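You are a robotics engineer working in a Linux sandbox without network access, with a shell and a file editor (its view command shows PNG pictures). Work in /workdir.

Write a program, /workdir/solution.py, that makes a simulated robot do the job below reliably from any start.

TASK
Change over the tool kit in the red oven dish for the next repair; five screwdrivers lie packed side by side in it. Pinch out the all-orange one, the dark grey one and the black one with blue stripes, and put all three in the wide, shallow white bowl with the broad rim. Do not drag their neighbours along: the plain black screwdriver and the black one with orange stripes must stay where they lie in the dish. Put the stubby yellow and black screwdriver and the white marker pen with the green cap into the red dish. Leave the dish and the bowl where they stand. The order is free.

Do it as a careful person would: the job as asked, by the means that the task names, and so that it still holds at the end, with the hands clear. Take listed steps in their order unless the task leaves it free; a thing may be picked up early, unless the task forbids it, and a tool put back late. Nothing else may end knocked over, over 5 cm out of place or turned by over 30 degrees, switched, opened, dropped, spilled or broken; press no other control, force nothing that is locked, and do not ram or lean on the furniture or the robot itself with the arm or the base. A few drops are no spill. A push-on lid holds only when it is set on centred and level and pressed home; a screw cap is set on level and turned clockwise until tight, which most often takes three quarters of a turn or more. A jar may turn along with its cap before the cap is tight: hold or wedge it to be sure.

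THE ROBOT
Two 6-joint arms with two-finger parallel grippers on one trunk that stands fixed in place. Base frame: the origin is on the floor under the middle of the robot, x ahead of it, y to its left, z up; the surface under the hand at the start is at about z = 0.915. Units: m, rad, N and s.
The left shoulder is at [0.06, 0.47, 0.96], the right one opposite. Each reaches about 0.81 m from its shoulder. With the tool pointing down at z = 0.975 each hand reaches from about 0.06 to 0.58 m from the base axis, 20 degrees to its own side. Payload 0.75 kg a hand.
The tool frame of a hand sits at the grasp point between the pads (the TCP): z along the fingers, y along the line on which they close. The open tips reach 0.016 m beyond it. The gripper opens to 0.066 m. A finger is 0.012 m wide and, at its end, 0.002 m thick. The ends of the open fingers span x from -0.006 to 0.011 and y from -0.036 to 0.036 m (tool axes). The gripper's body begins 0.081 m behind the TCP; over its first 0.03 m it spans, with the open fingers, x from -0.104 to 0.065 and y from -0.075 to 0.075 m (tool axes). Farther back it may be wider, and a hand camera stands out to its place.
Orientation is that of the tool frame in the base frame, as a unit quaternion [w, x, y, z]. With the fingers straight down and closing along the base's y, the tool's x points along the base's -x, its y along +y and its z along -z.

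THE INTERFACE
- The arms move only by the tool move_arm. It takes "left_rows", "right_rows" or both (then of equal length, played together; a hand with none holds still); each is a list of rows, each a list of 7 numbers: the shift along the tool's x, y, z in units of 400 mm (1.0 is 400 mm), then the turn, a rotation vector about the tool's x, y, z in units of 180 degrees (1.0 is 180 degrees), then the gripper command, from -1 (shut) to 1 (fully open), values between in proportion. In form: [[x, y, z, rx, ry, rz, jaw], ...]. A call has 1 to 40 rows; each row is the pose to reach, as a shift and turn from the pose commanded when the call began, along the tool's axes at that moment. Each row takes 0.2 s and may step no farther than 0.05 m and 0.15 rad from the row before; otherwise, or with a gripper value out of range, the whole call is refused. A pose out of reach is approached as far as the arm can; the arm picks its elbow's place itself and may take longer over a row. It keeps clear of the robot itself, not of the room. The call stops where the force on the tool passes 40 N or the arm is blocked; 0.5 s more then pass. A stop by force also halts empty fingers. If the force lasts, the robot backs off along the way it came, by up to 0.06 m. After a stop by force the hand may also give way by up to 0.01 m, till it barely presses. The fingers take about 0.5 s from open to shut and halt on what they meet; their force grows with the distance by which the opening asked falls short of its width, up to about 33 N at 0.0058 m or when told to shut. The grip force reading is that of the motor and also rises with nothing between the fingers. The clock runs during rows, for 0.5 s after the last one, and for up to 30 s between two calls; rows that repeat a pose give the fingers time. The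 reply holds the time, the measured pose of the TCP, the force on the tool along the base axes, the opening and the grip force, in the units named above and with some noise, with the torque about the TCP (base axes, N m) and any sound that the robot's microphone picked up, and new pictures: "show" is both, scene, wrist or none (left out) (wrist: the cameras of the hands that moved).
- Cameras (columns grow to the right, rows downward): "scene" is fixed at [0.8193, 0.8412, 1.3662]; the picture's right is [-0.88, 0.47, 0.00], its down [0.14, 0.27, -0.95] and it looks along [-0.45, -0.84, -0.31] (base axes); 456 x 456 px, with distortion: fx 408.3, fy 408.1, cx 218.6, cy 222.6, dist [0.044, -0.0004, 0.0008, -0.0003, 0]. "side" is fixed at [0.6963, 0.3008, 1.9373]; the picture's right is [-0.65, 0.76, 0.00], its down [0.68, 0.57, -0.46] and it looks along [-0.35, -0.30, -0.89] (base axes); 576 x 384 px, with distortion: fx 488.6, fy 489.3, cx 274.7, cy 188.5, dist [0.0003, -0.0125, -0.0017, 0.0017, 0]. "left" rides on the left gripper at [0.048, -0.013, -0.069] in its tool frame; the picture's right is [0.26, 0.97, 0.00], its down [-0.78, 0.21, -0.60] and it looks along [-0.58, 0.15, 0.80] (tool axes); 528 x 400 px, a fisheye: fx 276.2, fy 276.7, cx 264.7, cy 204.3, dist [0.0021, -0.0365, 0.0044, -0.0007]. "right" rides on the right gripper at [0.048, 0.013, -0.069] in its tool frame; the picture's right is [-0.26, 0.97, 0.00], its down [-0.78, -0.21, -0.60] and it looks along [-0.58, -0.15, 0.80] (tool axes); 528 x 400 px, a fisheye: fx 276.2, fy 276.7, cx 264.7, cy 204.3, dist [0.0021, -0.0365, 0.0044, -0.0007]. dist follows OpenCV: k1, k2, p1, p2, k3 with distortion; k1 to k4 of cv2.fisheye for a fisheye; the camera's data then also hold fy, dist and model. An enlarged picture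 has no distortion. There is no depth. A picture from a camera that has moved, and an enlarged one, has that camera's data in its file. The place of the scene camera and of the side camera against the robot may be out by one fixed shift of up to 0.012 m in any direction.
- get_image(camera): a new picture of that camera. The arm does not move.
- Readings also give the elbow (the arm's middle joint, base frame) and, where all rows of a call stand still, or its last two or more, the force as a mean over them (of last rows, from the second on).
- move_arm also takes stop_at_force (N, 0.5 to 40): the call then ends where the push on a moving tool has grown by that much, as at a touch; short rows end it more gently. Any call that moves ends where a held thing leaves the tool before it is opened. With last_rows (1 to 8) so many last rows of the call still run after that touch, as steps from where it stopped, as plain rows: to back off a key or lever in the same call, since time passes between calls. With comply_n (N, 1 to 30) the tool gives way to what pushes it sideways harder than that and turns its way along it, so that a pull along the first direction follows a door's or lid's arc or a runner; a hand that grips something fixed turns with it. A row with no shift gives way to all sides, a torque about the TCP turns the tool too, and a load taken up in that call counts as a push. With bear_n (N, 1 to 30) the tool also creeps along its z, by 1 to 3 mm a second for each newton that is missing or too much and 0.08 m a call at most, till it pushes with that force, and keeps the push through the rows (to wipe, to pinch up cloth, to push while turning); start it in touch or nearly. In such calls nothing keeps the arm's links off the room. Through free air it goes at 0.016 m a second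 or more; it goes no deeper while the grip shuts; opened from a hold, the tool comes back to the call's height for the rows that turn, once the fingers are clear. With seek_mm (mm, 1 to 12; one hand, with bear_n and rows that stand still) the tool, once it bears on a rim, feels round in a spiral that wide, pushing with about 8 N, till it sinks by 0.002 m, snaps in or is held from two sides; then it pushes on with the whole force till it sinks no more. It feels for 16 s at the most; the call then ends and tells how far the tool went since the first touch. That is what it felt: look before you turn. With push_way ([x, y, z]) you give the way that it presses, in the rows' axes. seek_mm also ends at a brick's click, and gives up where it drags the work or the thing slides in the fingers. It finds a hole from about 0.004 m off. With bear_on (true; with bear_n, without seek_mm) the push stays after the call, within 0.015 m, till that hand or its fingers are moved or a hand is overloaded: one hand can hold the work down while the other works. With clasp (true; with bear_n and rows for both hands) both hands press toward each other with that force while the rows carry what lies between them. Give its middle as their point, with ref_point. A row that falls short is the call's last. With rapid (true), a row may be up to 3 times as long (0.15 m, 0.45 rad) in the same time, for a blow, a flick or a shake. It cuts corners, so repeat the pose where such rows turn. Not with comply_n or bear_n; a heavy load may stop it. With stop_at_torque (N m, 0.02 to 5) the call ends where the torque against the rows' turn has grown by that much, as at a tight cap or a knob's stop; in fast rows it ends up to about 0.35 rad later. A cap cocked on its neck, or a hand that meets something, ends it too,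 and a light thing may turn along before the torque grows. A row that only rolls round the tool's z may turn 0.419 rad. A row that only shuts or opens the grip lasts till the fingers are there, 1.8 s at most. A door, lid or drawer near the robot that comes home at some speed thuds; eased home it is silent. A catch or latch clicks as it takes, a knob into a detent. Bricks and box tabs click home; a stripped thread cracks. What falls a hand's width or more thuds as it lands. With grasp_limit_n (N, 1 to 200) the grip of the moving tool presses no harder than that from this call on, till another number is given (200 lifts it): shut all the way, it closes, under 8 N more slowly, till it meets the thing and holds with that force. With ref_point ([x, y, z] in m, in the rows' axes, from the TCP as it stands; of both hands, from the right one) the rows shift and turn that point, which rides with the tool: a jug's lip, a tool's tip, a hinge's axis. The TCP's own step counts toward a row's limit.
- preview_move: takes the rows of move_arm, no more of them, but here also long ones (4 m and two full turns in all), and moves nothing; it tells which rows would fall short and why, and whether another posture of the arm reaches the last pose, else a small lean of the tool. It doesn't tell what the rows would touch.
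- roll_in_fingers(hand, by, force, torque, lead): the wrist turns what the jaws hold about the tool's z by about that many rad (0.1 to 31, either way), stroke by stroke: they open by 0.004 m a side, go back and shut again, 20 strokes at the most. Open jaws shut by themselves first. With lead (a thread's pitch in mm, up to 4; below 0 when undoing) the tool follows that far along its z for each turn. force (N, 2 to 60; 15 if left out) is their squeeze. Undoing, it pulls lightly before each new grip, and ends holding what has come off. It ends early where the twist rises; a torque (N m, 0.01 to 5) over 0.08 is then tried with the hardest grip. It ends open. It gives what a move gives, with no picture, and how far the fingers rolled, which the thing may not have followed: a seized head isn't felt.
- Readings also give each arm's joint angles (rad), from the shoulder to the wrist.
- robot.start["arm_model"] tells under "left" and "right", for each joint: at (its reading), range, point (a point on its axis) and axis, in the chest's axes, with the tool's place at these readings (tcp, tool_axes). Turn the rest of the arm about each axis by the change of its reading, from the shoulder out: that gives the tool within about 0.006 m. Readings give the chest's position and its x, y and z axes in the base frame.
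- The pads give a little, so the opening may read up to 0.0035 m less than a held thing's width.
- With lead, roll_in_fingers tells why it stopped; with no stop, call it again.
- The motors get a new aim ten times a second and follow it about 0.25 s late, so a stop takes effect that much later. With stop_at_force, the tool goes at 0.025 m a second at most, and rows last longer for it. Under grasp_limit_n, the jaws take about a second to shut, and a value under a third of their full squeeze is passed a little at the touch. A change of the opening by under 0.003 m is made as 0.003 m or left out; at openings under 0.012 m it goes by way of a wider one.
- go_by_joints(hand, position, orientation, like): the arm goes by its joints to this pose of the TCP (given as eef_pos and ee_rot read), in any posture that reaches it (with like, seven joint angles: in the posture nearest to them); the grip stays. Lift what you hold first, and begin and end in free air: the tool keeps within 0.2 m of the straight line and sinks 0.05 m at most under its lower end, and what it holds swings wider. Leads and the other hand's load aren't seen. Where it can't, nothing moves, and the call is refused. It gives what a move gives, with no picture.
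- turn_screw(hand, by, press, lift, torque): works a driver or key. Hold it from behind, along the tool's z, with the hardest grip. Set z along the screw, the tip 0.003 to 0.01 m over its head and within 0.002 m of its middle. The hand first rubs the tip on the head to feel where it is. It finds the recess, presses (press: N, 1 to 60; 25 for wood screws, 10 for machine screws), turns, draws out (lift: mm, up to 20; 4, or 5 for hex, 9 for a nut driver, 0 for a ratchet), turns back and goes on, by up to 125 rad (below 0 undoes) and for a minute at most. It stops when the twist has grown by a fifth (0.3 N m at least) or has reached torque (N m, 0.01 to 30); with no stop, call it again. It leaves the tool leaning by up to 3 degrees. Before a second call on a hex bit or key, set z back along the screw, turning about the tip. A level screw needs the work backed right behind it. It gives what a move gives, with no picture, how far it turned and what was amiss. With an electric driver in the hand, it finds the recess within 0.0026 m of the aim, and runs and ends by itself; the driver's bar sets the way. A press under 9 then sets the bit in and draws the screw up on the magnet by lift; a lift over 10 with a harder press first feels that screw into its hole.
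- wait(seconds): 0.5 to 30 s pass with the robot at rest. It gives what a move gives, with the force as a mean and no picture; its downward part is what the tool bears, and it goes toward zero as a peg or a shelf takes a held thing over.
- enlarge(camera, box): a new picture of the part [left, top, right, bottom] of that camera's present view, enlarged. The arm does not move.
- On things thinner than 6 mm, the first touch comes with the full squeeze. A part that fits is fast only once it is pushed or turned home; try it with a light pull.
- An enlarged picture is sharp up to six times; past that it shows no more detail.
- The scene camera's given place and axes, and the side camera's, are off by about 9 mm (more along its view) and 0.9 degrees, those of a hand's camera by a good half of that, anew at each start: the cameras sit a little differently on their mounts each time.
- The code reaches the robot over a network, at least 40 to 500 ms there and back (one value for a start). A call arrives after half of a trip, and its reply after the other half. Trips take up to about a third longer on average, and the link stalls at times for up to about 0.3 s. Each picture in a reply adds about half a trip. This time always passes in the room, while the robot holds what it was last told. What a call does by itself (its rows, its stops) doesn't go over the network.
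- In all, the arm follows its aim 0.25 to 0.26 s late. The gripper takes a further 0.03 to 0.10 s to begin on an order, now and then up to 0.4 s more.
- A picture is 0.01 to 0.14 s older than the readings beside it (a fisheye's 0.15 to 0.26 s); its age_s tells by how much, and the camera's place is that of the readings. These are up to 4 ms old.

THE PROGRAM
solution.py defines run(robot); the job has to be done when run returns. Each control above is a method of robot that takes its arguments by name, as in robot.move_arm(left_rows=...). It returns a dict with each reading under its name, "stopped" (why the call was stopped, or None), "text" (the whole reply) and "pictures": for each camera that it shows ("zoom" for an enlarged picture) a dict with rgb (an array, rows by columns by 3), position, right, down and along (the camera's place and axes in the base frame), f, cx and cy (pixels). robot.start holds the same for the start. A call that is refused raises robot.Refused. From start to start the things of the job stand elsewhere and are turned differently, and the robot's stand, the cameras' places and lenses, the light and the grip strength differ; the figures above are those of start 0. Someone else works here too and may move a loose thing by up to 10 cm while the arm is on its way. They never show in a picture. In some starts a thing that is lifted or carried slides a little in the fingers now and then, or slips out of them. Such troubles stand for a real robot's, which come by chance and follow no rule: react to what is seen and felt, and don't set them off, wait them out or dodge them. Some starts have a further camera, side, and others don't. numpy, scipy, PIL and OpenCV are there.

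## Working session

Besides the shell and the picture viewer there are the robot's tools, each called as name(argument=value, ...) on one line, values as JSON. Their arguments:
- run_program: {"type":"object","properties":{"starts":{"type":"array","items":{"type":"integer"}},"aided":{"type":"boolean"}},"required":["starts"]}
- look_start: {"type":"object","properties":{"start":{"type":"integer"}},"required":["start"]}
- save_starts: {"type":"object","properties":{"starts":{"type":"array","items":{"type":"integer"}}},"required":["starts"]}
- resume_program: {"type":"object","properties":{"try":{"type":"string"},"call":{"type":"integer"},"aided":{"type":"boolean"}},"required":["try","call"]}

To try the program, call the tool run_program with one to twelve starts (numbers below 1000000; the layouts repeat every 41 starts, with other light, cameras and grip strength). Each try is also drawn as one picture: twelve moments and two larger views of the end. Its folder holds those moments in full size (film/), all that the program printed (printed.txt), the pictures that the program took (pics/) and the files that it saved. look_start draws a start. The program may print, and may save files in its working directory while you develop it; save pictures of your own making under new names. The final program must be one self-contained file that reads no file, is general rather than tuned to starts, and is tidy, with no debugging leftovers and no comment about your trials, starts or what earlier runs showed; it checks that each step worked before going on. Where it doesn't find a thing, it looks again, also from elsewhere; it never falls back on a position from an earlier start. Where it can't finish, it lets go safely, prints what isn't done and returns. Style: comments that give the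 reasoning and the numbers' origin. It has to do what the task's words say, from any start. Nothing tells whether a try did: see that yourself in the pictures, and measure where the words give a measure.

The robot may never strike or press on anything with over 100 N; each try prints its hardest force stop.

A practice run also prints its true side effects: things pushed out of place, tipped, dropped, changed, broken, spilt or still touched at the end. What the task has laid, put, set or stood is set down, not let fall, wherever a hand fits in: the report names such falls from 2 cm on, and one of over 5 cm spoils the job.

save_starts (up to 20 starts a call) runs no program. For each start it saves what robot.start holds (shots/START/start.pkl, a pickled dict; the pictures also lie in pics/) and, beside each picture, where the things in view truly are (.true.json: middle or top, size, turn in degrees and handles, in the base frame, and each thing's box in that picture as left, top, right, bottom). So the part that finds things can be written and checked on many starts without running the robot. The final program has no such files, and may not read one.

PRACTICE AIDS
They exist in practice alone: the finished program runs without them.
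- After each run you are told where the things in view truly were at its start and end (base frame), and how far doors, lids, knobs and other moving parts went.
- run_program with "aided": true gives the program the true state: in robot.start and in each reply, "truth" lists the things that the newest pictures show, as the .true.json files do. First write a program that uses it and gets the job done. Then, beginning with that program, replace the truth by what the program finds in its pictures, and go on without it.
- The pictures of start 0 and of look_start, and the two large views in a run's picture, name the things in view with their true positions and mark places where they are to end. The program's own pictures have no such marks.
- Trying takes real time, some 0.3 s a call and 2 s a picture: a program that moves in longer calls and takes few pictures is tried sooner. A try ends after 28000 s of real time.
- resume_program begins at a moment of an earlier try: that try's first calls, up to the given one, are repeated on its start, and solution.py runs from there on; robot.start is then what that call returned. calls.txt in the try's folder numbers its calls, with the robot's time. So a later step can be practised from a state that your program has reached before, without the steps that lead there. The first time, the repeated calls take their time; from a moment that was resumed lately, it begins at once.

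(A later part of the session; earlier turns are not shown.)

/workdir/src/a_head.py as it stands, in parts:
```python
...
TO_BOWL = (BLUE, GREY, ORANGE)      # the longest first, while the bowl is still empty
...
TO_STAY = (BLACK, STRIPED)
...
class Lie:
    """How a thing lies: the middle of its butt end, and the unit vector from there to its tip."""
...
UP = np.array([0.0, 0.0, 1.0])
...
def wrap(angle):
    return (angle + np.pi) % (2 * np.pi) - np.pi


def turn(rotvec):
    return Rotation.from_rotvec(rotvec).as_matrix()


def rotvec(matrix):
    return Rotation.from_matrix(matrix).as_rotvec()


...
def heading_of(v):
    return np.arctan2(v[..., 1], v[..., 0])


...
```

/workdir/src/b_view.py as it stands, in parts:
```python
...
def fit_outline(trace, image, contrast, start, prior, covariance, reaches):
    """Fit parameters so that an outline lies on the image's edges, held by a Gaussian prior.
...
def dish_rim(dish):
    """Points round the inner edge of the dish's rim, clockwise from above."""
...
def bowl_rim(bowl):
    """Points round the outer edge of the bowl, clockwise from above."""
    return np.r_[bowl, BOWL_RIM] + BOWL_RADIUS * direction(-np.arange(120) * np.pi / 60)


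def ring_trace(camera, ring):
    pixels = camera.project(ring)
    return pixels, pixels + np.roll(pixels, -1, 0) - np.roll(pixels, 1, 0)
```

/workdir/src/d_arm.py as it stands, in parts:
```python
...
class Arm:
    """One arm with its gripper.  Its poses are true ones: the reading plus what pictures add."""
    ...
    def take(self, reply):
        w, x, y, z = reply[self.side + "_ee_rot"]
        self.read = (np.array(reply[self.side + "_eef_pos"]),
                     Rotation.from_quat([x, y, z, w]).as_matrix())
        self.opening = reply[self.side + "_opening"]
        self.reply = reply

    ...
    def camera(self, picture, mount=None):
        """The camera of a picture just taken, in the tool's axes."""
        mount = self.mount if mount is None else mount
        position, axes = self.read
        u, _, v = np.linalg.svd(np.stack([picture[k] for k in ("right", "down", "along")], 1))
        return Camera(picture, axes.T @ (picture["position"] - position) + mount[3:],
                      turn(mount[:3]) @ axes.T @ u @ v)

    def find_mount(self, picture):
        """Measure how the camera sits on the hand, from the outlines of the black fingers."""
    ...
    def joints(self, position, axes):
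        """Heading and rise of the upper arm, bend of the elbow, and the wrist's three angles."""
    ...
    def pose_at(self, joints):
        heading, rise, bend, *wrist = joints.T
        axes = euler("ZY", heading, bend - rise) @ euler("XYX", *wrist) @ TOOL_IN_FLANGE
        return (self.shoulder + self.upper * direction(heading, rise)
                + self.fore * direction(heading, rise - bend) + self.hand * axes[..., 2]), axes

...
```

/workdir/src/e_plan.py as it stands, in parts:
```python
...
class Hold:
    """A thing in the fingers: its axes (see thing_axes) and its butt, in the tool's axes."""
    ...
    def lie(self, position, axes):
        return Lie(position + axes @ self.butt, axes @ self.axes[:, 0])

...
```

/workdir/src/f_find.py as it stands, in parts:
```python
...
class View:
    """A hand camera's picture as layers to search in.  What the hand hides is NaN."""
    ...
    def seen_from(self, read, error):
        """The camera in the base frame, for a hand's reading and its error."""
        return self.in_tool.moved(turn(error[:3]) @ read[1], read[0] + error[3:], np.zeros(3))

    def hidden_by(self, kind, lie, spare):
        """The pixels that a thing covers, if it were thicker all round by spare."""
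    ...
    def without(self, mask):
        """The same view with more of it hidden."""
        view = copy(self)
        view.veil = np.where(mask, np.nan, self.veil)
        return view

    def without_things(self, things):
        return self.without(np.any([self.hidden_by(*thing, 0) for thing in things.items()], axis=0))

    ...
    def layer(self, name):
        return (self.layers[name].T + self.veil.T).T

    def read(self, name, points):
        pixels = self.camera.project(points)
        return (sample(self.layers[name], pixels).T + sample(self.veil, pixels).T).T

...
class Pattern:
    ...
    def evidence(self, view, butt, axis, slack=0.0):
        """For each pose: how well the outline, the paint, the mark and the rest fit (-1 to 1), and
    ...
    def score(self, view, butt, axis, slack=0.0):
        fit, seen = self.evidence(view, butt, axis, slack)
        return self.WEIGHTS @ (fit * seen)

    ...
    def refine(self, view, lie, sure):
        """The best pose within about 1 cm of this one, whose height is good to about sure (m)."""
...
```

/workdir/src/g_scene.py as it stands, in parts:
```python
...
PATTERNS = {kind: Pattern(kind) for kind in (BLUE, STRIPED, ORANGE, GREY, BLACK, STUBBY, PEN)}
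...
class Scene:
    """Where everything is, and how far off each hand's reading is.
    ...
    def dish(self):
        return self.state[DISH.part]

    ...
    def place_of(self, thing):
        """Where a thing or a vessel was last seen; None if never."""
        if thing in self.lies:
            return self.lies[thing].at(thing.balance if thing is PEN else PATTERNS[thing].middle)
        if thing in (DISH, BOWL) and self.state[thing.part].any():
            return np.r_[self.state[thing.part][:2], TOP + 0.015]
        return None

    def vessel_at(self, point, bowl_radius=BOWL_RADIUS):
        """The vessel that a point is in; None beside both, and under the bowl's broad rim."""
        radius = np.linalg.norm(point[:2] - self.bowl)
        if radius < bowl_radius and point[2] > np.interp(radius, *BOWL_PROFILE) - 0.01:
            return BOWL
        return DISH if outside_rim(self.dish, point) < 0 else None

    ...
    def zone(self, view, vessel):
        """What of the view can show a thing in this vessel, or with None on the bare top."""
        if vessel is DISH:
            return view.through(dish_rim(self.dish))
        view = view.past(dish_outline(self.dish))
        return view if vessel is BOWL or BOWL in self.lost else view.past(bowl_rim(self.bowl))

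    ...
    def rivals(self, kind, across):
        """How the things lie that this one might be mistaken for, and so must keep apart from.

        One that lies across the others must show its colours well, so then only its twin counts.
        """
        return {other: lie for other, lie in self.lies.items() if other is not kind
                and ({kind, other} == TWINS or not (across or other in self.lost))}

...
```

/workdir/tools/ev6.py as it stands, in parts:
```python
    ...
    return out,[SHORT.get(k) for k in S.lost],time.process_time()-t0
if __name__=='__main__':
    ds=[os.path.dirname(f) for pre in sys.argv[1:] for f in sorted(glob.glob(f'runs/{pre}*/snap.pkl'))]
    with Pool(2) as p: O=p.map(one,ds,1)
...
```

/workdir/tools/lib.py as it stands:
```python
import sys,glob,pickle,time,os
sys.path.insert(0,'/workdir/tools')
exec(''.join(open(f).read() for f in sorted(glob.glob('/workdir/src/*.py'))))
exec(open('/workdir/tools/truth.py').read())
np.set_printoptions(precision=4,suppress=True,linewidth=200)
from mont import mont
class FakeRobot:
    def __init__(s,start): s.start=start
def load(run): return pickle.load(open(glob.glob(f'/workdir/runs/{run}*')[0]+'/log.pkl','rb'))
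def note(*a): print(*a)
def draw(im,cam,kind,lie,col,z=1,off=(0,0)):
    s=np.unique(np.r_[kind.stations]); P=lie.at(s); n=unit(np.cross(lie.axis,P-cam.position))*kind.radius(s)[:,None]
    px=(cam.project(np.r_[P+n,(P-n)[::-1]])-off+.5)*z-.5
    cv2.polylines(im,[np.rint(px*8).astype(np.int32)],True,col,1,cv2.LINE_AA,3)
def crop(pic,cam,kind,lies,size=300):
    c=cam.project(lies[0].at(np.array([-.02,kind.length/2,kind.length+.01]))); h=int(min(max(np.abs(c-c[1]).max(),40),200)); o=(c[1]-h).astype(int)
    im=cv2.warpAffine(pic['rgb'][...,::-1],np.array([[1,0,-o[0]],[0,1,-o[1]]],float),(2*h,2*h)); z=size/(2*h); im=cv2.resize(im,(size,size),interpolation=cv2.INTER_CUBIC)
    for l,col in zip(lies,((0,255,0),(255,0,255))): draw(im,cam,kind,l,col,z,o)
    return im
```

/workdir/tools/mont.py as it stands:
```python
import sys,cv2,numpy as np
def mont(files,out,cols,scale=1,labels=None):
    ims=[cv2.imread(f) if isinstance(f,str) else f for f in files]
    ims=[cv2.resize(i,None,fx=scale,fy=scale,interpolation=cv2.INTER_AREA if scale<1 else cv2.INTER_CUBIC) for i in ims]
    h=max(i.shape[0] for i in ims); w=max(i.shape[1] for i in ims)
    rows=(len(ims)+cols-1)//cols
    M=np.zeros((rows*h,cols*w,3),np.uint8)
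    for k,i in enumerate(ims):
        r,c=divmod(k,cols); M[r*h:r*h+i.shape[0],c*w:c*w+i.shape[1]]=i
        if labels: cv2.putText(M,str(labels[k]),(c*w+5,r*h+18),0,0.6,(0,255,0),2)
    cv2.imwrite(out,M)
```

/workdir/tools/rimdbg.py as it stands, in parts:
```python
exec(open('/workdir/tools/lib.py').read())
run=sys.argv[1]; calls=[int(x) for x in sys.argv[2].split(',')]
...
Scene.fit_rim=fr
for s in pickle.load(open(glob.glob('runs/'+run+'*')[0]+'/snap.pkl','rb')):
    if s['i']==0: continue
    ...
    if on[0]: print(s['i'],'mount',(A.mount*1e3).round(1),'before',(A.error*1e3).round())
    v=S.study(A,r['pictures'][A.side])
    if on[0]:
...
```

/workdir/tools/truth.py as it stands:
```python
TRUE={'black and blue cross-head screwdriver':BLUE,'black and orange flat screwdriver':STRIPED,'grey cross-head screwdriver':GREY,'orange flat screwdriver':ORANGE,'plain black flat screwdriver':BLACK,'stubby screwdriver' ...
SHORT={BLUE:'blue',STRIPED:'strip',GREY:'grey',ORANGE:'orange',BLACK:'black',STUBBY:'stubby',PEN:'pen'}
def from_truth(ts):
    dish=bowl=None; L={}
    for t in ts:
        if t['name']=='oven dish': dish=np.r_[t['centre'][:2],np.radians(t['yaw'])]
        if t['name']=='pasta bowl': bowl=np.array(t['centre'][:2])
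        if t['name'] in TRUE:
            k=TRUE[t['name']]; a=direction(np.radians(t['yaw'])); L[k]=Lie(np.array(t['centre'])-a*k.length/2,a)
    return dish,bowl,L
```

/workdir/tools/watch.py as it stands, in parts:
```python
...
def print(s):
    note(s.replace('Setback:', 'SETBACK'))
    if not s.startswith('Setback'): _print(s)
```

```bash
cd /workdir && cat > tools/wide.py <<'E'
# the true error of the hand at every look of logged runs, from the true dish and bowl -> /tmp/W.pkl
exec(open('/workdir/tools/lib.py').read())
from multiprocessing import Pool
cv2.setNumThreads(1)
INV={v:k for k,v in SHORT.items()}
def one(d):
    L=pickle.load(open(d+'/log.pkl','rb')); arms={h:Arm(FakeRobot(L[0][2]),h) for h in('left','right')}; out=[]
    for h,A in arms.items(): A.find_mount(L[0][2]['pictures'][h])
    rng=np.random.default_rng(0)
    for s in pickle.load(open(d+'/snap.pkl','rb')):
        A=arms[s['side']]; r=L[s['i']][2]; A.take(r); v=View(A.camera(r['pictures'][A.side]),A.opening)
        if s['load']:
            v.camera=v.seen_from(A.read,np.zeros(6)); v=v.without(v.hidden_by(INV[s['load']],Hold(*s['hold']).lie(*A.read),.004))
        dt,b,Lt=from_truth(s['truth'].values())
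        if b is None or dt is None: continue
        cov=np.diag(np.repeat([.08,.02],3)**2); best=(0,); lu,lw=v.layer('unred'),v.layer('white')
        for k in range(8):
            x0=s['error']+(k>0)*rng.normal(size=6)*np.repeat([.03,.01],3)
            x,c,sh=fit_outline(lambda x:ring_trace(v.seen_from(A.read,x),dish_rim(dt)),lu,15,x0,np.zeros(6),cov,(22,14,9,5,3,3))
            x2,c2,sh2=fit_outline(lambda x:ring_trace(v.seen_from(A.read,x),bowl_rim(b)),lw,8,x,x,c,(22,14,9,5,3,3))
            if sh+sh2>best[0]: best=(sh+sh2,sh,sh2,x2,c2)
        if best[0]: out.append(dict(run=d[5:],i=s['i'],side=s['side'],sh=best[1:3],x=best[3],c=best[4],read=A.read,q=A.joints(*A.read),load=s['load'],shoulder=A.shoulder,geo=(A.upper,A.fore,A.hand)))
    return out
if __name__=='__main__':
    with Pool(2) as p: R=sum(p.map(one,[os.path.dirname(f) for pre in sys.argv[1:] for f in sorted(glob.glob(f'runs/{pre}*/snap.pkl'))],1),[])
    pickle.dump(R,open('/tmp/W.pkl','wb')); print(len(R))
E
time python tools/wide.py 016 017 019 020
```

```text
1010
real	1m19.956s
user	2m35.148s
sys	0m1.236s
```

```bash
cd /workdir && cat > tools/gp.py <<'E'
exec(open('/workdir/tools/lib.py').read())
from scipy.optimize import minimize
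from scipy.linalg import block_diag, cho_factor, cho_solve
from collections import defaultdict
R=pickle.load(open('/tmp/W.pkl','rb')); G=defaultdict(list)
for r in R:
    if sum(r['sh'])>.42: G[r['run'],r['side']].append(r)
A=Arm(FakeRobot(load('020_start229')[0][2]),'right')
def jac(r):
    A.shoulder=r['shoulder']; q=r['q']; p0,a0=A.pose_at(q[None]); p,a=A.pose_at(q+1e-5*np.eye(6))
    return np.r_[rotvec(a@a0[0].T).T,(p-p0).T]/1e-5
D=[]
for k,rs in G.items():
    if len(rs)<3: continue
    n=len(rs); y=np.concatenate([r['x'] for r in rs]); N=block_diag(*[r['c'] for r in rs])
    B=np.tile(np.eye(6),(n,1)); T=np.concatenate([block_diag(r['read'][1],r['read'][1]) for r in rs]); J=np.concatenate([jac(r) for r in rs])
    q=np.array([r['q'] for r in rs]); dq=np.abs(q[:,None]-q[None])
    D.append((k,n,y,N,B,T,J,dq))
print(len(D),sum(d[1] for d in D))
names=['base r','base t','tool r','tool t','joint','gp r','gp t','len','noise r','noise t','jplay']
def K(p,d):
    k,n,y,N,B,T,J,dq=d; s=lambda a,b:np.repeat([a,b],3)**2
    JJ=J@J.T
    return ((B*s(p[0],p[1]))@B.T+(T*s(p[2],p[3]))@T.T+p[4]**2*JJ+np.kron(np.exp(-dq.sum(-1)/p[7]),np.diag(s(p[5],p[6])))
        +np.diag(np.tile(s(p[8],p[9]),n))+N+p[10]**2*JJ*np.kron(np.eye(n),np.ones((6,6))))
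def nll(p):
    t=0
    for d in D:
        c=cho_factor(K(p,d)); t+=.5*d[2]@cho_solve(c,d[2])+np.log(c[0].diagonal()).sum()
    return t
p0=np.array([.04,.005,.01,.005,.01,.015,.003,4,.003,.001,.002])
if __name__=='__main__':
  for off in ([2,3,4,10],[2,4,10],[4,10],[]):
    on=np.array([i not in off for i in range(11)])
    def full(x): p=np.zeros(11); p[on]=np.exp(x); return p
    o=minimize(lambda x:nll(full(x)),np.log(p0[on]),method='L-BFGS-B',options=dict(maxiter=25))
    print(round(o.fun,1),{n:round(v*1e3,1) for n,v in zip(names,full(o.x)) if v})
E
OMP_NUM_THREADS=1 timeout 550 python tools/gp.py
```

```text
64 779
-23761.4 {'base r': np.float64(28.1), 'base t': np.float64(0.0), 'gp r': np.float64(21.2), 'gp t': np.float64(4.2), 'len': np.float64(13892.9), 'noise r': np.float64(0.0), 'noise t': np.float64(0.0)}
-23796.9 {'base r': np.float64(27.8), 'base t': np.float64(0.0), 'tool t': np.float64(1.3), 'gp r': np.float64(21.6), 'gp t': np.float64(4.0), 'len': np.float64(14660.6), 'noise r': np.float64(0.0), 'noise t': np.float64(0.0)}
-23965.6 {'base r': np.float64(21.4), 'base t': np.float64(0.1), 'tool r': np.float64(20.4), 'tool t': np.float64(1.3), 'gp r': np.float64(16.9), 'gp t': np.float64(3.9), 'len': np.float64(14615.9), 'noise r': np.float64(0.0), 'noise t': np.float64(0.0)}
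-25762.3 {'base r': np.float64(4.2), 'base t': np.float64(3.4), 'tool r': np.float64(3.3), 'tool t': np.float64(1.5), 'joint': np.float64(25.4), 'gp r': np.float64(2.2), 'gp t': np.float64(0.7), 'len': np.float64(4420.7), 'noise r': np.float64(0.0), 'noise t': np.float64(0.0), 'jplay': np.float64(0.0)}
```

```bash
cd /workdir && cat > tools/gp2.py <<'E'
exec(open('/workdir/tools/gp.py').read().split("if __name__")[0])
def predict(p,label):
    E=[]; 
    for d in D:
        k,n,y,N=d[:4]; KK=K(p,d)
        for j in range(1,n):
            a=slice(0,6*j); b=slice(6*j,6*j+6); m=KK[b,a]@np.linalg.solve(KK[a,a],y[a]); S=KK[b,b]-KK[b,a]@np.linalg.solve(KK[a,a],KK[a,b])
            # shrink to what the look measured
            P=S-N[b,b]; e=P@np.linalg.solve(S,y[b]-m)
            E.append((k,j,np.linalg.norm(e[:3])*1e3,np.linalg.norm(e[3:])*1e3,(y[b]-m)@np.linalg.solve(S,y[b]-m),e))
    a=np.array([e[2:5] for e in E]); print(label,'rot',np.percentile(a[:,0],[50,90,99,100]).round(1),'shift',np.percentile(a[:,1],[50,90,99,100]).round(1),'chi',np.percentile(a[:,2],[50,90,99,100]).round(1))
    return E
predict(np.array([28,0,0,0,0,21,4.2,13900,0,0,0])*1e-3,'old')
E=predict(np.array([4.2,3.4,3.3,1.5,25.4,2.2,.7,4400,0,0,0])*1e-3,'joint')
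for e in sorted(E,key=lambda e:-e[3])[:10]: print(e[0],e[1],np.round(e[2:5],1),(e[5]*1e3).round())
E=predict(np.array([4.2,3.4,0,0,25.4,3,1,4400,0,0,0])*1e-3,'joint, no tool')
p=np.array([4.2,3.4,3.3,1.5,25.4,2.2,.7,4400,0,0,0])*1e-3; X=[]
for d in D:
    k,n,y,N,B,T,J,dq=d; al=np.linalg.solve(K(p,d),y); s=lambda a,b:np.repeat([a,b],3)**2
    x=np.r_[p[4]**2*J.T@al,s(p[0],p[1])*(B.T@al),s(p[2],p[3])*(T.T@al)]*1e3
    if n>12: X.append(x)
    if '229' in k[0] or '233' in k[0]: print(k,n,x.round())
print(np.mean(X,0).round(1)); print(np.std(X,0).round(1)); print(np.abs(X).max(0).round()); print(np.corrcoef(np.array(X)[:,:6].T).round(1))
E
OMP_NUM_THREADS=1 python tools/gp2.py; sed -n 1,22p runs/020_start233/notes.txt | cut -c1-280
```

```text
64 779
old rot [ 6.2 22.2 41.7 83.3] shift [ 1.3  4.   7.6 21.2] chi [  3.5  12.6  29.8 117.9]
joint rot [ 1.5  6.8 12.6 19.5] shift [ 0.5  2.5  6.5 16. ] chi [  4.3  10.7  29.3 288.2]
('020_start229', 'right') 1 [10.8 16.  69.3] [ 7.  8. -1. -4. 15.  4.]
('017_start57', 'left') 1 [15.4 13.3  8.6] [  8.  -3.  13.  -5.  -5. -11.]
('020_start229', 'right') 2 [15.6 11.8 29.6] [  7. -14.  -1.  -8.  -8.  -3.]
('019_start219', 'left') 1 [14.1 11.1 27.5] [  9. -11.  -2.   8.  -7.   2.]
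('017_start56', 'left') 1 [ 9.6  7.  11.8] [ 3. -9.  1. -4. -3. -5.]
('017_start51', 'left') 1 [6.1 7.  3.2] [-2. -0.  6. -3. -4. -5.]
('019_start216', 'right') 2 [4.1 6.6 9.6] [-2.  3. -2. -0. -6. -2.]
('017_start58', 'right') 2 [ 4.2  6.5 10.5] [-3. -3.  1. -3. -5. -2.]
('019_start212', 'left') 1 [6.2 6.4 3.8] [-1.  6.  1.  1.  4.  5.]
('016_start4', 'right') 2 [7.3 6.4 9.1] [-2. -7.  0. -5. -4. -2.]
joint, no tool rot [ 1.7  6.2 13.1 31.6] shift [ 0.6  2.6  6.4 25.2] chi [  4.6  11.1  50.4 352.2]
('020_start229', 'left') 3 [  2. -10. -19.  -5.  18.  44.   0.  -1.   0.   2.  -1.   0.  -6.  -1.   1.  -2.   3.   1.]
('020_start229', 'right') 13 [  1.  -6.  -2.   7.  10.  -1.  -2.  -3.  -2.   4.  -1.   0.   0.  -1.  -0. -15.  -2.   1.]
('020_start233', 'right') 20 [  9.  -9. -17. -27.  30.  47.   2.   2.  -2.   3.   1.  -1.  -2.  -6.   1.   0.   0.  -1.]
[ 2.4 -6.9 -2.2 -5.9  5.8  2.3  0.  -1.3 -1.8  0.9  0.5  2.6 -0.1 -1.7  0.  -0.8  0.  -0.9]
[11.6  2.6  6.  36.5 20.9 32.1  3.5  2.7  2.   4.3  2.2  1.5  3.4  2.1  0.5  2.5  0.7  0.7]
[24. 12. 17. 70. 46. 72.  7. 11.  8. 11.  5.  7. 10.  8.  1. 15.  2.  2.]
[[ 1.   0.   0.2 -1.  -0.   0.1]
 [ 0.   1.   0.7 -0.  -0.   0.1]
 [ 0.2  0.7  1.  -0.2  0.   0. ]
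 [-1.  -0.  -0.2  1.   0.  -0.1]
 [-0.  -0.   0.   0.   1.   0.2]
 [ 0.1  0.1  0.  -0.1  0.2  1. ]]
  0 look l z=1.160 err=[0 0 0 0 0 0] lost=['strip', 'stubby', 'black', 'red d', 'grey', 'pen', 'orange', 'white', 'blue'] rims 0.00 0.00
  0 seek l z=1.160 err=[0 0 0 0 0 0] lost=['strip', 'stubby', 'black', 'red d', 'grey', 'pen', 'orange', 'white', 'blue'] rims 0.00 0.00
  0 look r z=1.163 err=[-47 -10  -4   0   0   4] lost=['strip', 'stubby', 'black', 'grey', 'pen', 'orange', 'blue'] rims 0.72 0.55 bowl[1 2]
  0 seek r z=1.163 err=[-47 -10  -4   0   0   4] lost=['strip', 'stubby', 'black', 'grey', 'pen', 'orange', 'blue'] rims 0.72 0.55 bowl[1 2]
  2 look r z=1.138 err=[-28  -1 -30  -3   0   3] lost=['strip', 'stubby', 'black', 'grey', 'pen', 'orange', 'blue'] rims 0.68 0.43 bowl[0 0]
  2 seek r z=1.138 err=[-28  -1 -30  -3   0   3] lost=['pen'] rims 0.68 0.43 bowl[0 0] blue 0.60[ 1  4 -4] strip 0.52[ 0  2 -2] orange 0.42[ 0  1 -2] grey 0.51[ 1  2 -4] black 0.32[ 0  1 -4] stubby 0.66[ 1  2 -2]
  4 look r z=1.140 err=[ -6  15 -28  -3  -1  -2] lost=['pen'] rims 0.35 0.93 bowl[ 0 -1] stubby 0.65[-2  3 -2]
  4 seek r z=1.140 err=[ -6  15 -28  -3  -1  -2] lost=['pen'] rims 0.35 0.93 bowl[ 0 -1] stubby 0.65[-2  3 -2]
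  6 look r z=1.173 err=[-11   9 -43   0  -4   1] lost=['pen'] rims 0.54 0.73 bowl[ 0 -1] blue 0.56[ 2  5 -4] strip 0.53[ 0  3 -2] orange 0.48[ 2  4 -2] grey 0.46[ 3  2 -4] black 0.30[ 3  1 -3]
  6 seek r z=1.173 err=[-11   9 -43   0  -4   1] lost=[] rims 0.54 0.73 bowl[ 0 -1] blue 0.56[ 2  5 -4] strip 0.53[ 0  3 -2] orange 0.48[ 2  4 -2] grey 0.46[ 3  2 -4] black 0.30[ 3  1 -3] pen 0.79[0 3 0]
  6 == plan blue right 8.1129 [-0.97  0.   -0.26] [0.116 0.    0.041] [ 0.18  0.33 -0.92] [1.4  0.24 0.87 1.94]
  8 look r z=1.046 err=[-28  18 -31  -2  -2   0] lost=[] rims 0.45 0.28 bowl[ 0 -1] blue 0.44[-4 10 -4] strip 0.53[ 2 -1 -2] orange 0.43[ 2 -2 -2] grey 0.39[ 1  0 -4] black 0.52[ 3 -3 -4]
  8 seek r z=1.046 err=[-28  18 -31  -2  -2   0] lost=[] rims 0.45 0.28 bowl[ 0 -1] blue 0.45[-4 10 -4] strip 0.53[ 2 -1 -2] orange 0.43[ 2 -2 -2] grey 0.39[ 1  0 -4] black 0.52[ 3 -3 -4]
  8 again True 7.4896 [ 4.1  5.5 -0.7]
 12 look r z=0.972 err=[-22  26 -23  -1  -1  -1] lost=[] rims 0.00 0.21 bowl[ 0 -1] blue 0.31[-8 12 -4] strip 0.35[ 0 -1 -2] orange 0.37[ 1 -4 -3] grey 0.34[ 1 -1 -4]
 12 again True 7.6753 [1.5 4.3 0. ]
 14 at grasp [0.7 0.2 2.8] F 7.7000
 15 shut 0.0000 0.0052 24.2000
 16 SETBACK the fingers missed the black screwdriver with blue stripes.
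 20 look r z=1.147 err=[-10   9 -47   0  -4   0] lost=[] rims 0.58 0.79 bowl[ 0 -1] blue 0.54[ 3  2 -2] strip 0.51[3 2 0] orange 0.23[ 4 -1  0] grey 0.31[ 3  2 -2] stubby 0.69[ 1  1 -2] pen 0.80[2 2 0]
 20 == plan blue right 5.2628 [-0.97  0.   -0.26] [0.116 0.    0.041] [ 0.07  0.32 -0.95] [1.36 0.28 1.02 2.23]
 23 look r z=1.044 err=[-31  19 -34  -1  -3   0] lost=[] rims 0.39 0.20 bowl[ 0 -1] blue 0.50[ 2 -1 -3] strip 0.63[ 2 -1 -1] grey 0.47[ 3 -2 -2] black 0.27[-1 -2 -1]
```

```bash
cd /workdir && cat > tools/trk.py <<'E'
# trk.py RUN call name : the tracked pose (green) against the true one (magenta)
exec(open('/workdir/tools/ev6.py').read().split("if __name__")[0])
run,calls,name=sys.argv[1],[int(x) for x in sys.argv[2].split(',')],sys.argv[3]
L=load(run); K=INV[name]; cur=[0]; st=Scene.study; ims=[]
class Done(Exception): pass
def study(S,A,p):
    i=[j for j,l in enumerate(L) if l[2].get('time_s')==A.reply['time_s']][0]
    if i>max(calls): raise Done
    before=S.lies.get(K); v=st(S,A,p)
    if i in calls and K in S.lies and A.side==(sys.argv[4] if len(sys.argv)>4 else 'right'):
        dt,b,Lt=from_truth(A.reply['truth']); dd=S.dish.copy(); t=Lt[K]
        if dt is not None:
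            dd[2]=dt[2]+wrap(2*(dd[2]-dt[2]))/2; R=turn((dd[2]-dt[2])*UP); t=Lie(np.r_[dd[:2],0]+R@(t.butt-np.r_[dt[:2],0]),R@t.axis)
        P=PATTERNS[K]; al=S.zone(v,S.vessel_at(S.place_of(K))).without_things(S.rivals(K,False))
        for n,l in (('before',before),('now',S.lies[K]),('true',t),('true refined',P.refine(al,t,.003))):
            if l: f,s=P.evidence(al,l.butt[None],l.axis[None]); print(i,n,l.butt.round(3),'h %.1f s %.1f'%(np.degrees(heading_of(l.axis)),np.degrees(np.arcsin(l.axis[2]))),f[:,0].round(2),s[:,0].round(2),P.score(al,l.butt[None],l.axis[None]).round(3))
        im=cv2.resize(p['rgb'][...,::-1],None,fx=1.4,fy=1.4); im[cv2.resize(np.isnan(al.veil).astype(np.uint8),None,fx=1.4,fy=1.4)>0]//=2
        draw(im,v.camera,K,S.lies[K],(0,255,0),1.4); draw(im,v.camera,K,t,(255,0,255),1.4); ims.append(im)
    return v
Scene.study=study
try: one(glob.glob('runs/'+run+'*')[0])
except Done: pass
mont(ims,'view/a.png',2,1,[str(c) for c in calls])
E
python tools/trk.py 020_start233 8,12 blue
```

```text
8 before [ 0.447 -0.033  0.94 ] h -87.2 s -4.0 [-0.12  0.99  1.    0.38] [1. 1. 1. 1.] [0.304]
8 now [ 0.456 -0.027  0.94 ] h -89.5 s -4.0 [0.25 0.97 1.   0.91] [1. 1. 1. 1.] [0.599]
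8 true [ 0.447 -0.031  0.937] h -90.0 s 0.0 [0.11 1.   1.   0.85] [1. 1. 1. 1.] [0.52]
8 true refined [ 0.444 -0.031  0.935] h -89.4 s 1.1 [0.35 1.   1.   0.88] [0.88 1.   1.   1.  ] [0.628]
12 before [ 0.456 -0.027  0.94 ] h -89.5 s -4.0 [0.22 1.   1.   0.18] [0.69 0.74 0.58 0.75] [0.298]
12 now [ 0.456 -0.023  0.94 ] h -88.8 s -4.0 [0.32 1.   1.   0.65] [0.69 0.7  0.45 0.88] [0.413]
12 true [ 0.447 -0.031  0.937] h -90.1 s 0.0 [-0.11  1.    1.    1.  ] [0.62 0.81 0.7  0.5 ] [0.295]
12 true refined [ 0.444 -0.033  0.937] h -88.3 s -0.6 [0.31 1.   1.   0.97] [0.62 0.85 0.73 0.5 ] [0.429]
```

View /workdir/view/a.png

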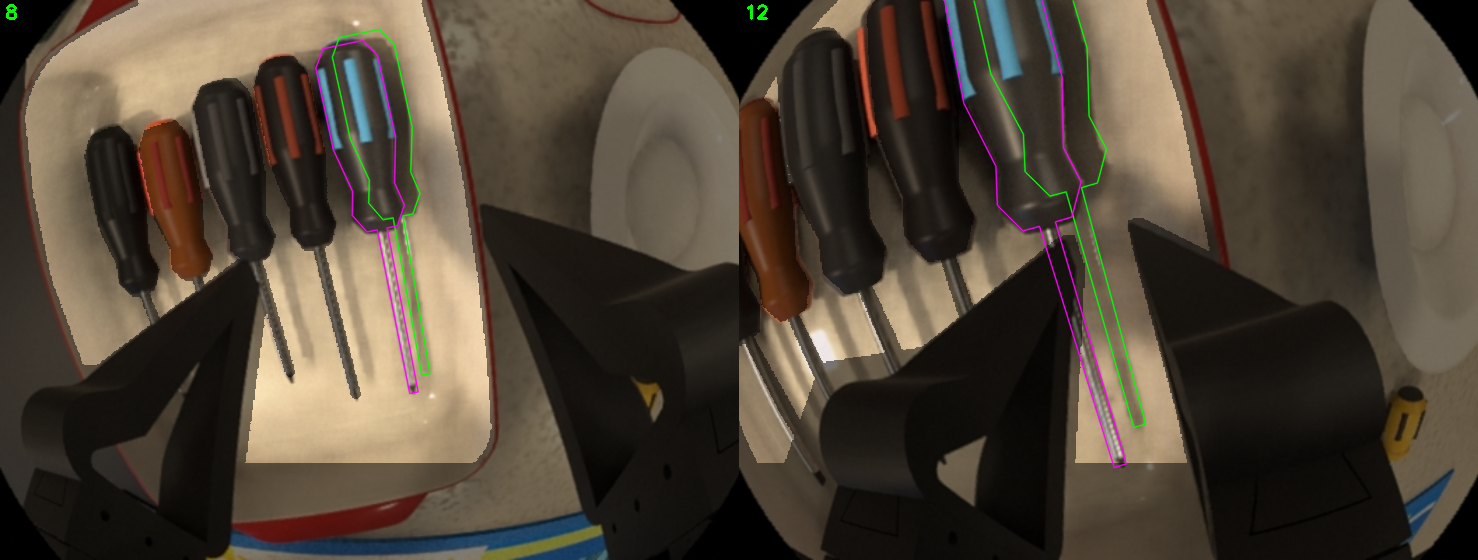

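```bash
cd /workdir && cat tools/truth.py; python - <<'E'
exec(open('/workdir/tools/lib.py').read())
for run in ('020_start233','020_start230'):
  L=load(run)
  for i in (0,8,23,60,len(L)-3):
    print(i,[(SHORT[TRUE[t['name']]],t['centre'][2],t.get('tilt'),t['size']) for t in L[i][2]['truth'] if t['name'] in TRUE and TRUE[t['name']] in TO_BOWL+TO_STAY])
print([t for t in L[8][2]['truth'] if 'blue' in t['name']])
E
```

```text
TRUE={'black and blue cross-head screwdriver':BLUE,'black and orange flat screwdriver':STRIPED,'grey cross-head screwdriver':GREY,'orange flat screwdriver':ORANGE,'plain black flat screwdriver':BLACK,'stubby screwdriver':STUBBY,'marker pen':PEN}
SHORT={BLUE:'blue',STRIPED:'strip',GREY:'grey',ORANGE:'orange',BLACK:'black',STUBBY:'stubby',PEN:'pen'}
def from_truth(ts):
    dish=bowl=None; L={}
    for t in ts:
        if t['name']=='oven dish': dish=np.r_[t['centre'][:2],np.radians(t['yaw'])]
        if t['name']=='pasta bowl': bowl=np.array(t['centre'][:2])
        if t['name'] in TRUE:
            k=TRUE[t['name']]; a=direction(np.radians(t['yaw'])); L[k]=Lie(np.array(t['centre'])-a*k.length/2,a)
    return dish,bowl,L
0 [('grey', 0.936, 0, [0.17, 0.026, 0.03]), ('blue', 0.937, 0, [0.2, 0.028, 0.032]), ('orange', 0.935, 0, [0.14, 0.024, 0.028]), ('black', 0.936, 0, [0.17, 0.026, 0.03]), ('strip', 0.935, 0, [0.195, 0.024, 0.028])]
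8 [('grey', 0.936, 0, [0.17, 0.026, 0.03]), ('blue', 0.937, 0, [0.2, 0.028, 0.032]), ('orange', 0.935, 0, [0.14, 0.024, 0.028]), ('strip', 0.935, 0, [0.195, 0.024, 0.028]), ('black', 0.936, 0, [0.17, 0.026, 0.03])]
23 [('grey', 0.934, 30, [0.17, 0.026, 0.03]), ('blue', 0.935, 30, [0.2, 0.028, 0.032]), ('orange', 0.933, 30, [0.14, 0.024, 0.028]), ('strip', 0.933, 30, [0.195, 0.024, 0.028]), ('black', 0.934, 30, [0.17, 0.026, 0.03])]
60 [('grey', 0.996, 20, [0.17, 0.026, 0.03]), ('blue', 0.954, 32, [0.2, 0.028, 0.032]), ('orange', 0.933, 30, [0.14, 0.024, 0.028]), ('strip', 0.933, 30, [0.195, 0.024, 0.028]), ('black', 0.934, 30, [0.17, 0.026, 0.03])]
144 [('grey', 0.956, 34, [0.17, 0.026, 0.03]), ('blue', 0.954, 32, [0.2, 0.028, 0.032]), ('orange', 0.949, 27, [0.14, 0.024, 0.028]), ('strip', 0.933, 30, [0.195, 0.024, 0.028]), ('black', 0.934, 30, [0.17, 0.026, 0.03])]
0 [('grey', 0.936, 0, [0.17, 0.026, 0.03]), ('blue', 0.937, 0, [0.2, 0.028, 0.032]), ('orange', 0.935, 0, [0.14, 0.024, 0.028]), ('black', 0.936, 0, [0.17, 0.026, 0.03]), ('strip', 0.935, 0, [0.195, 0.024, 0.028])]
8 [('grey', 0.936, 0, [0.17, 0.026, 0.03]), ('blue', 0.937, 0, [0.2, 0.028, 0.032]), ('orange', 0.935, 0, [0.14, 0.024, 0.028]), ('strip', 0.935, 0, [0.195, 0.024, 0.028]), ('black', 0.936, 0, [0.17, 0.026, 0.03])]
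23 [('grey', 0.934, 30, [0.17, 0.026, 0.03]), ('blue', 0.953, 32, [0.2, 0.028, 0.032]), ('orange', 0.933, 30, [0.14, 0.024, 0.028]), ('strip', 0.933, 30, [0.195, 0.024, 0.028]), ('black', 0.934, 30, [0.17, 0.026, 0.03])]
60 [('grey', 0.952, 15, [0.17, 0.026, 0.03]), ('blue', 0.953, 32, [0.2, 0.028, 0.032]), ('orange', 1.076, 19, [0.14, 0.024, 0.028]), ('strip', 0.933, 30, [0.195, 0.024, 0.028]), ('black', 0.934, 30, [0.17, 0.026, 0.03])]
117 [('grey', 0.952, 14, [0.17, 0.026, 0.03]), ('blue', 0.953, 32, [0.2, 0.028, 0.032]), ('orange', 0.95, 22, [0.14, 0.024, 0.028]), ('strip', 0.933, 30, [0.195, 0.024, 0.028]), ('black', 0.934, 30, [0.17, 0.026, 0.03])]
[{'name': 'black and blue cross-head screwdriver', 'centre': [0.45, -0.13, 0.937], 'size': [0.2, 0.028, 0.032], 'yaw': -90.0, 'tilt': 0, 'foot_top_z': [0.921, 0.953]}]
```

```bash
cd /workdir && cat > tools/gp3.py <<'E'
exec(open('/workdir/tools/gp.py').read().split("if __name__")[0])
def K2(d,joint,base,tool,drift,jd,walk):
    k,n,y,N,B,T,J,dq=d; way=np.r_[0,np.cumsum([walk(dq[i,i+1].sum())**2 for i in range(n-1)])]; W=np.minimum.outer(way,way)
    Wk=np.kron(W,np.ones((6,6)))
    return (J*np.array(joint)**2)@J.T*1e-6+(B*np.array(base)**2)@B.T*1e-6+(T*np.array(tool)**2)@T.T*1e-6+((T*np.array(drift)**2)@T.T+(J*np.array(jd)**2)@J.T)*Wk*1e-6+N
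def predict(label,*p):
    E=[]; t=0
    for d in D:
        k,n,y,N=d[:4]; KK=K2(d,*p)
        c=cho_factor(KK); t+=.5*y@cho_solve(c,y)+np.log(c[0].diagonal()).sum()
        for j in range(1,n):
            a=slice(0,6*j); b=slice(6*j,6*j+6); m=KK[b,a]@np.linalg.solve(KK[a,a],y[a]); S=KK[b,b]-KK[b,a]@np.linalg.solve(KK[a,a],KK[a,b])
            P=S-N[b,b]; e=P@np.linalg.solve(S,y[b]-m)
            E.append((k,j,np.linalg.norm(e[:3])*1e3,np.linalg.norm(e[3:])*1e3,(y[b]-m)@np.linalg.solve(S,y[b]-m),e))
    a=np.array([e[2:5] for e in E]); print('%-14s'%label,round(t),'rot',np.percentile(a[:,0],[50,90,99,100]).round(1),'shift',np.percentile(a[:,1],[50,90,99,100]).round(1),'chi',np.percentile(a[:,2],[50,90,99,100]).round(1))
    return E
w=lambda s:np.interp(s,[0,1,5],[.2,1,2]); r=lambda a,b:[a]*3+[b]*3; Z=r(0,0); JO=[15,10,10,40,30,35]; XY=[0,0,0,4,4,0]
predict('old',Z,r(60,7),Z,r(19,3.5),Z,w)
predict('tool',JO,XY,r(4,4),r(2,.7),Z,w)
predict('tool jd',JO,XY,r(4,4),Z,r(2,2),w)
predict('tool jd3',JO,XY,r(4,4),Z,[1,1,1,3,3,3],w)
predict('tool both',JO,XY,r(4,4),r(1,.5),[1,1,1,2,2,2],w)
predict('shift only',JO,XY,r(0,4),r(0,.5),[1,1,1,3,3,3],w)
predict('shift only2',JO,XY,r(0,5),r(0,1),[1,1,1,4,4,4],w)
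predict('+base',JO,r(4,4),r(4,4),r(2,.7),Z,w)
predict('+z',JO,r(0,4),r(4,4),r(2,.7),Z,w)
predict('tool big',JO,XY,r(6,5),r(4,1.2),Z,w)
E
OMP_NUM_THREADS=1 python tools/gp3.py; grep -n "\.error\|as_read\|seen_from\|hand_part\|\.pose\b" src/*.py | cut -c1-150
```

```text
64 779
old            -19412 rot [ 25.   58.2  95.3 120.8] shift [ 5.   9.4 17.4 32.8] chi [ 2.3  6.9 14.2 31.2]
tool           -24372 rot [ 3.6  8.1 15.8 30.7] shift [ 1.4  3.5  6.8 17.4] chi [  3.3   8.9  22.7 143.5]
tool jd        -23907 rot [ 3.8  8.6 15.  24.4] shift [ 1.5  3.7  7.1 17.3] chi [  3.    8.   17.5 155.7]
tool jd3       -24000 rot [ 4.1  8.9 17.4 28.2] shift [ 1.2  3.4  7.  17.4] chi [  3.4   8.6  19.5 157.5]
tool both      -24031 rot [ 3.7  8.3 15.9 27.3] shift [ 1.4  3.5  6.7 17.4] chi [  3.    8.3  19.8 144.2]
shift only     -23712 rot [ 4.4  9.4 16.7 29.6] shift [ 1.5  3.9  6.8 17.4] chi [  3.4   8.6  18.7 133.4]
shift only2    -23173 rot [ 5.2 10.6 21.9 36.2] shift [ 2.   4.7  8.1 19.6] chi [ 2.7  6.8 15.7 96.5]
+base          -24480 rot [ 3.5  8.2 15.6 31.2] shift [ 1.3  3.3  6.9 18.1] chi [  3.    7.9  22.9 148.1]
+z             -24419 rot [ 3.6  8.2 15.6 31.2] shift [ 1.4  3.4  6.8 18.1] chi [  3.2   8.6  22.6 143.9]
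tool big       -23461 rot [ 5.4 11.1 23.2 43.9] shift [ 1.9  4.2  8.1 19.6] chi [ 2.1  6.1 15.  90.6]
src/d_arm.py:30:        self.error = np.zeros(6)        # true pose less the reading: turn about the TCP, shift
src/d_arm.py:49:        return self.read[0] + self.error[3:], turn(self.error[:3]) @ self.read[1]
src/d_arm.py:51:    def as_read(self, position, axes):
src/d_arm.py:52:        return position - self.error[3:], turn(-self.error[:3]) @ axes
src/d_arm.py:93:        _, _, bend, twist, pitch, roll = self.joints(*self.as_read(position, axes)).T
src/d_arm.py:185:            whole = self.swing(*self.as_read(position, axes), step, feed)
src/d_arm.py:186:            before, off = miss, self.pose[0] - position
src/e_plan.py:259:    position, axes = arm.pose[0] + shift, np.tile(arm.pose[1], (len(shift), 1, 1))
src/f_find.py:51:    def seen_from(self, read, error):
src/g_scene.py:70:    def hand_part(self, arm):
src/g_scene.py:75:        return self.covariance.diagonal()[self.hand_part(arm)[:2]].max() < 0.045 ** 2
src/g_scene.py:139:            whole.camera = whole.seen_from(arm.read, arm.error)
src/g_scene.py:140:            view = whole.without(whole.hidden_by(arm.load, arm.hold.lie(*arm.pose), 0.004))
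src/g_scene.py:143:        posture, part = arm.joints(*arm.read), self.hand_part(arm)
src/g_scene.py:152:        whole.camera = view.camera = view.seen_from(arm.read, arm.error)
src/g_scene.py:160:        view.camera = view.seen_from(arm.read, state[self.hand_part(arm)])
src/g_scene.py:177:            camera = view.seen_from(arm.read, x[self.hand_part(arm)])
src/g_scene.py:193:                start[self.hand_part(arm)[:3]] += lean
src/g_scene.py:196:            view.camera = view.seen_from(arm.read, arm.error)
src/g_scene.py:233:            arm.error = state[self.hand_part(arm)]
src/h_job.py:52:        position, axes = arm.pose
src/h_job.py:74:        if np.linalg.norm(arm.pose[0] - position) > 0.08:
src/h_job.py:84:                         + 0.3 * np.linalg.norm(place - arm.pose[0]))
src/h_job.py:157:        if np.linalg.norm((arm.pose[0] - over[0])[:2]) > 0.004:
src/h_job.py:175:                arm.move(arm.pose[0] + shift + 0.005 * UP, arm.pose[1], 0.008)
src/h_job.py:206:            arm.hold = PATTERNS[kind].in_fingers(scene.look(arm), arm.pose, arm.hold)
src/h_job.py:231:        lie = arm.hold.lie(*arm.pose)
src/h_job.py:232:        if arm.pose[0][2] > DISH_RIM + 0.03:
src/h_job.py:245:                arm.move(np.r_[arm.pose[0][:2], self.grasp.position[2]], arm.pose[1], 0.008)
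```

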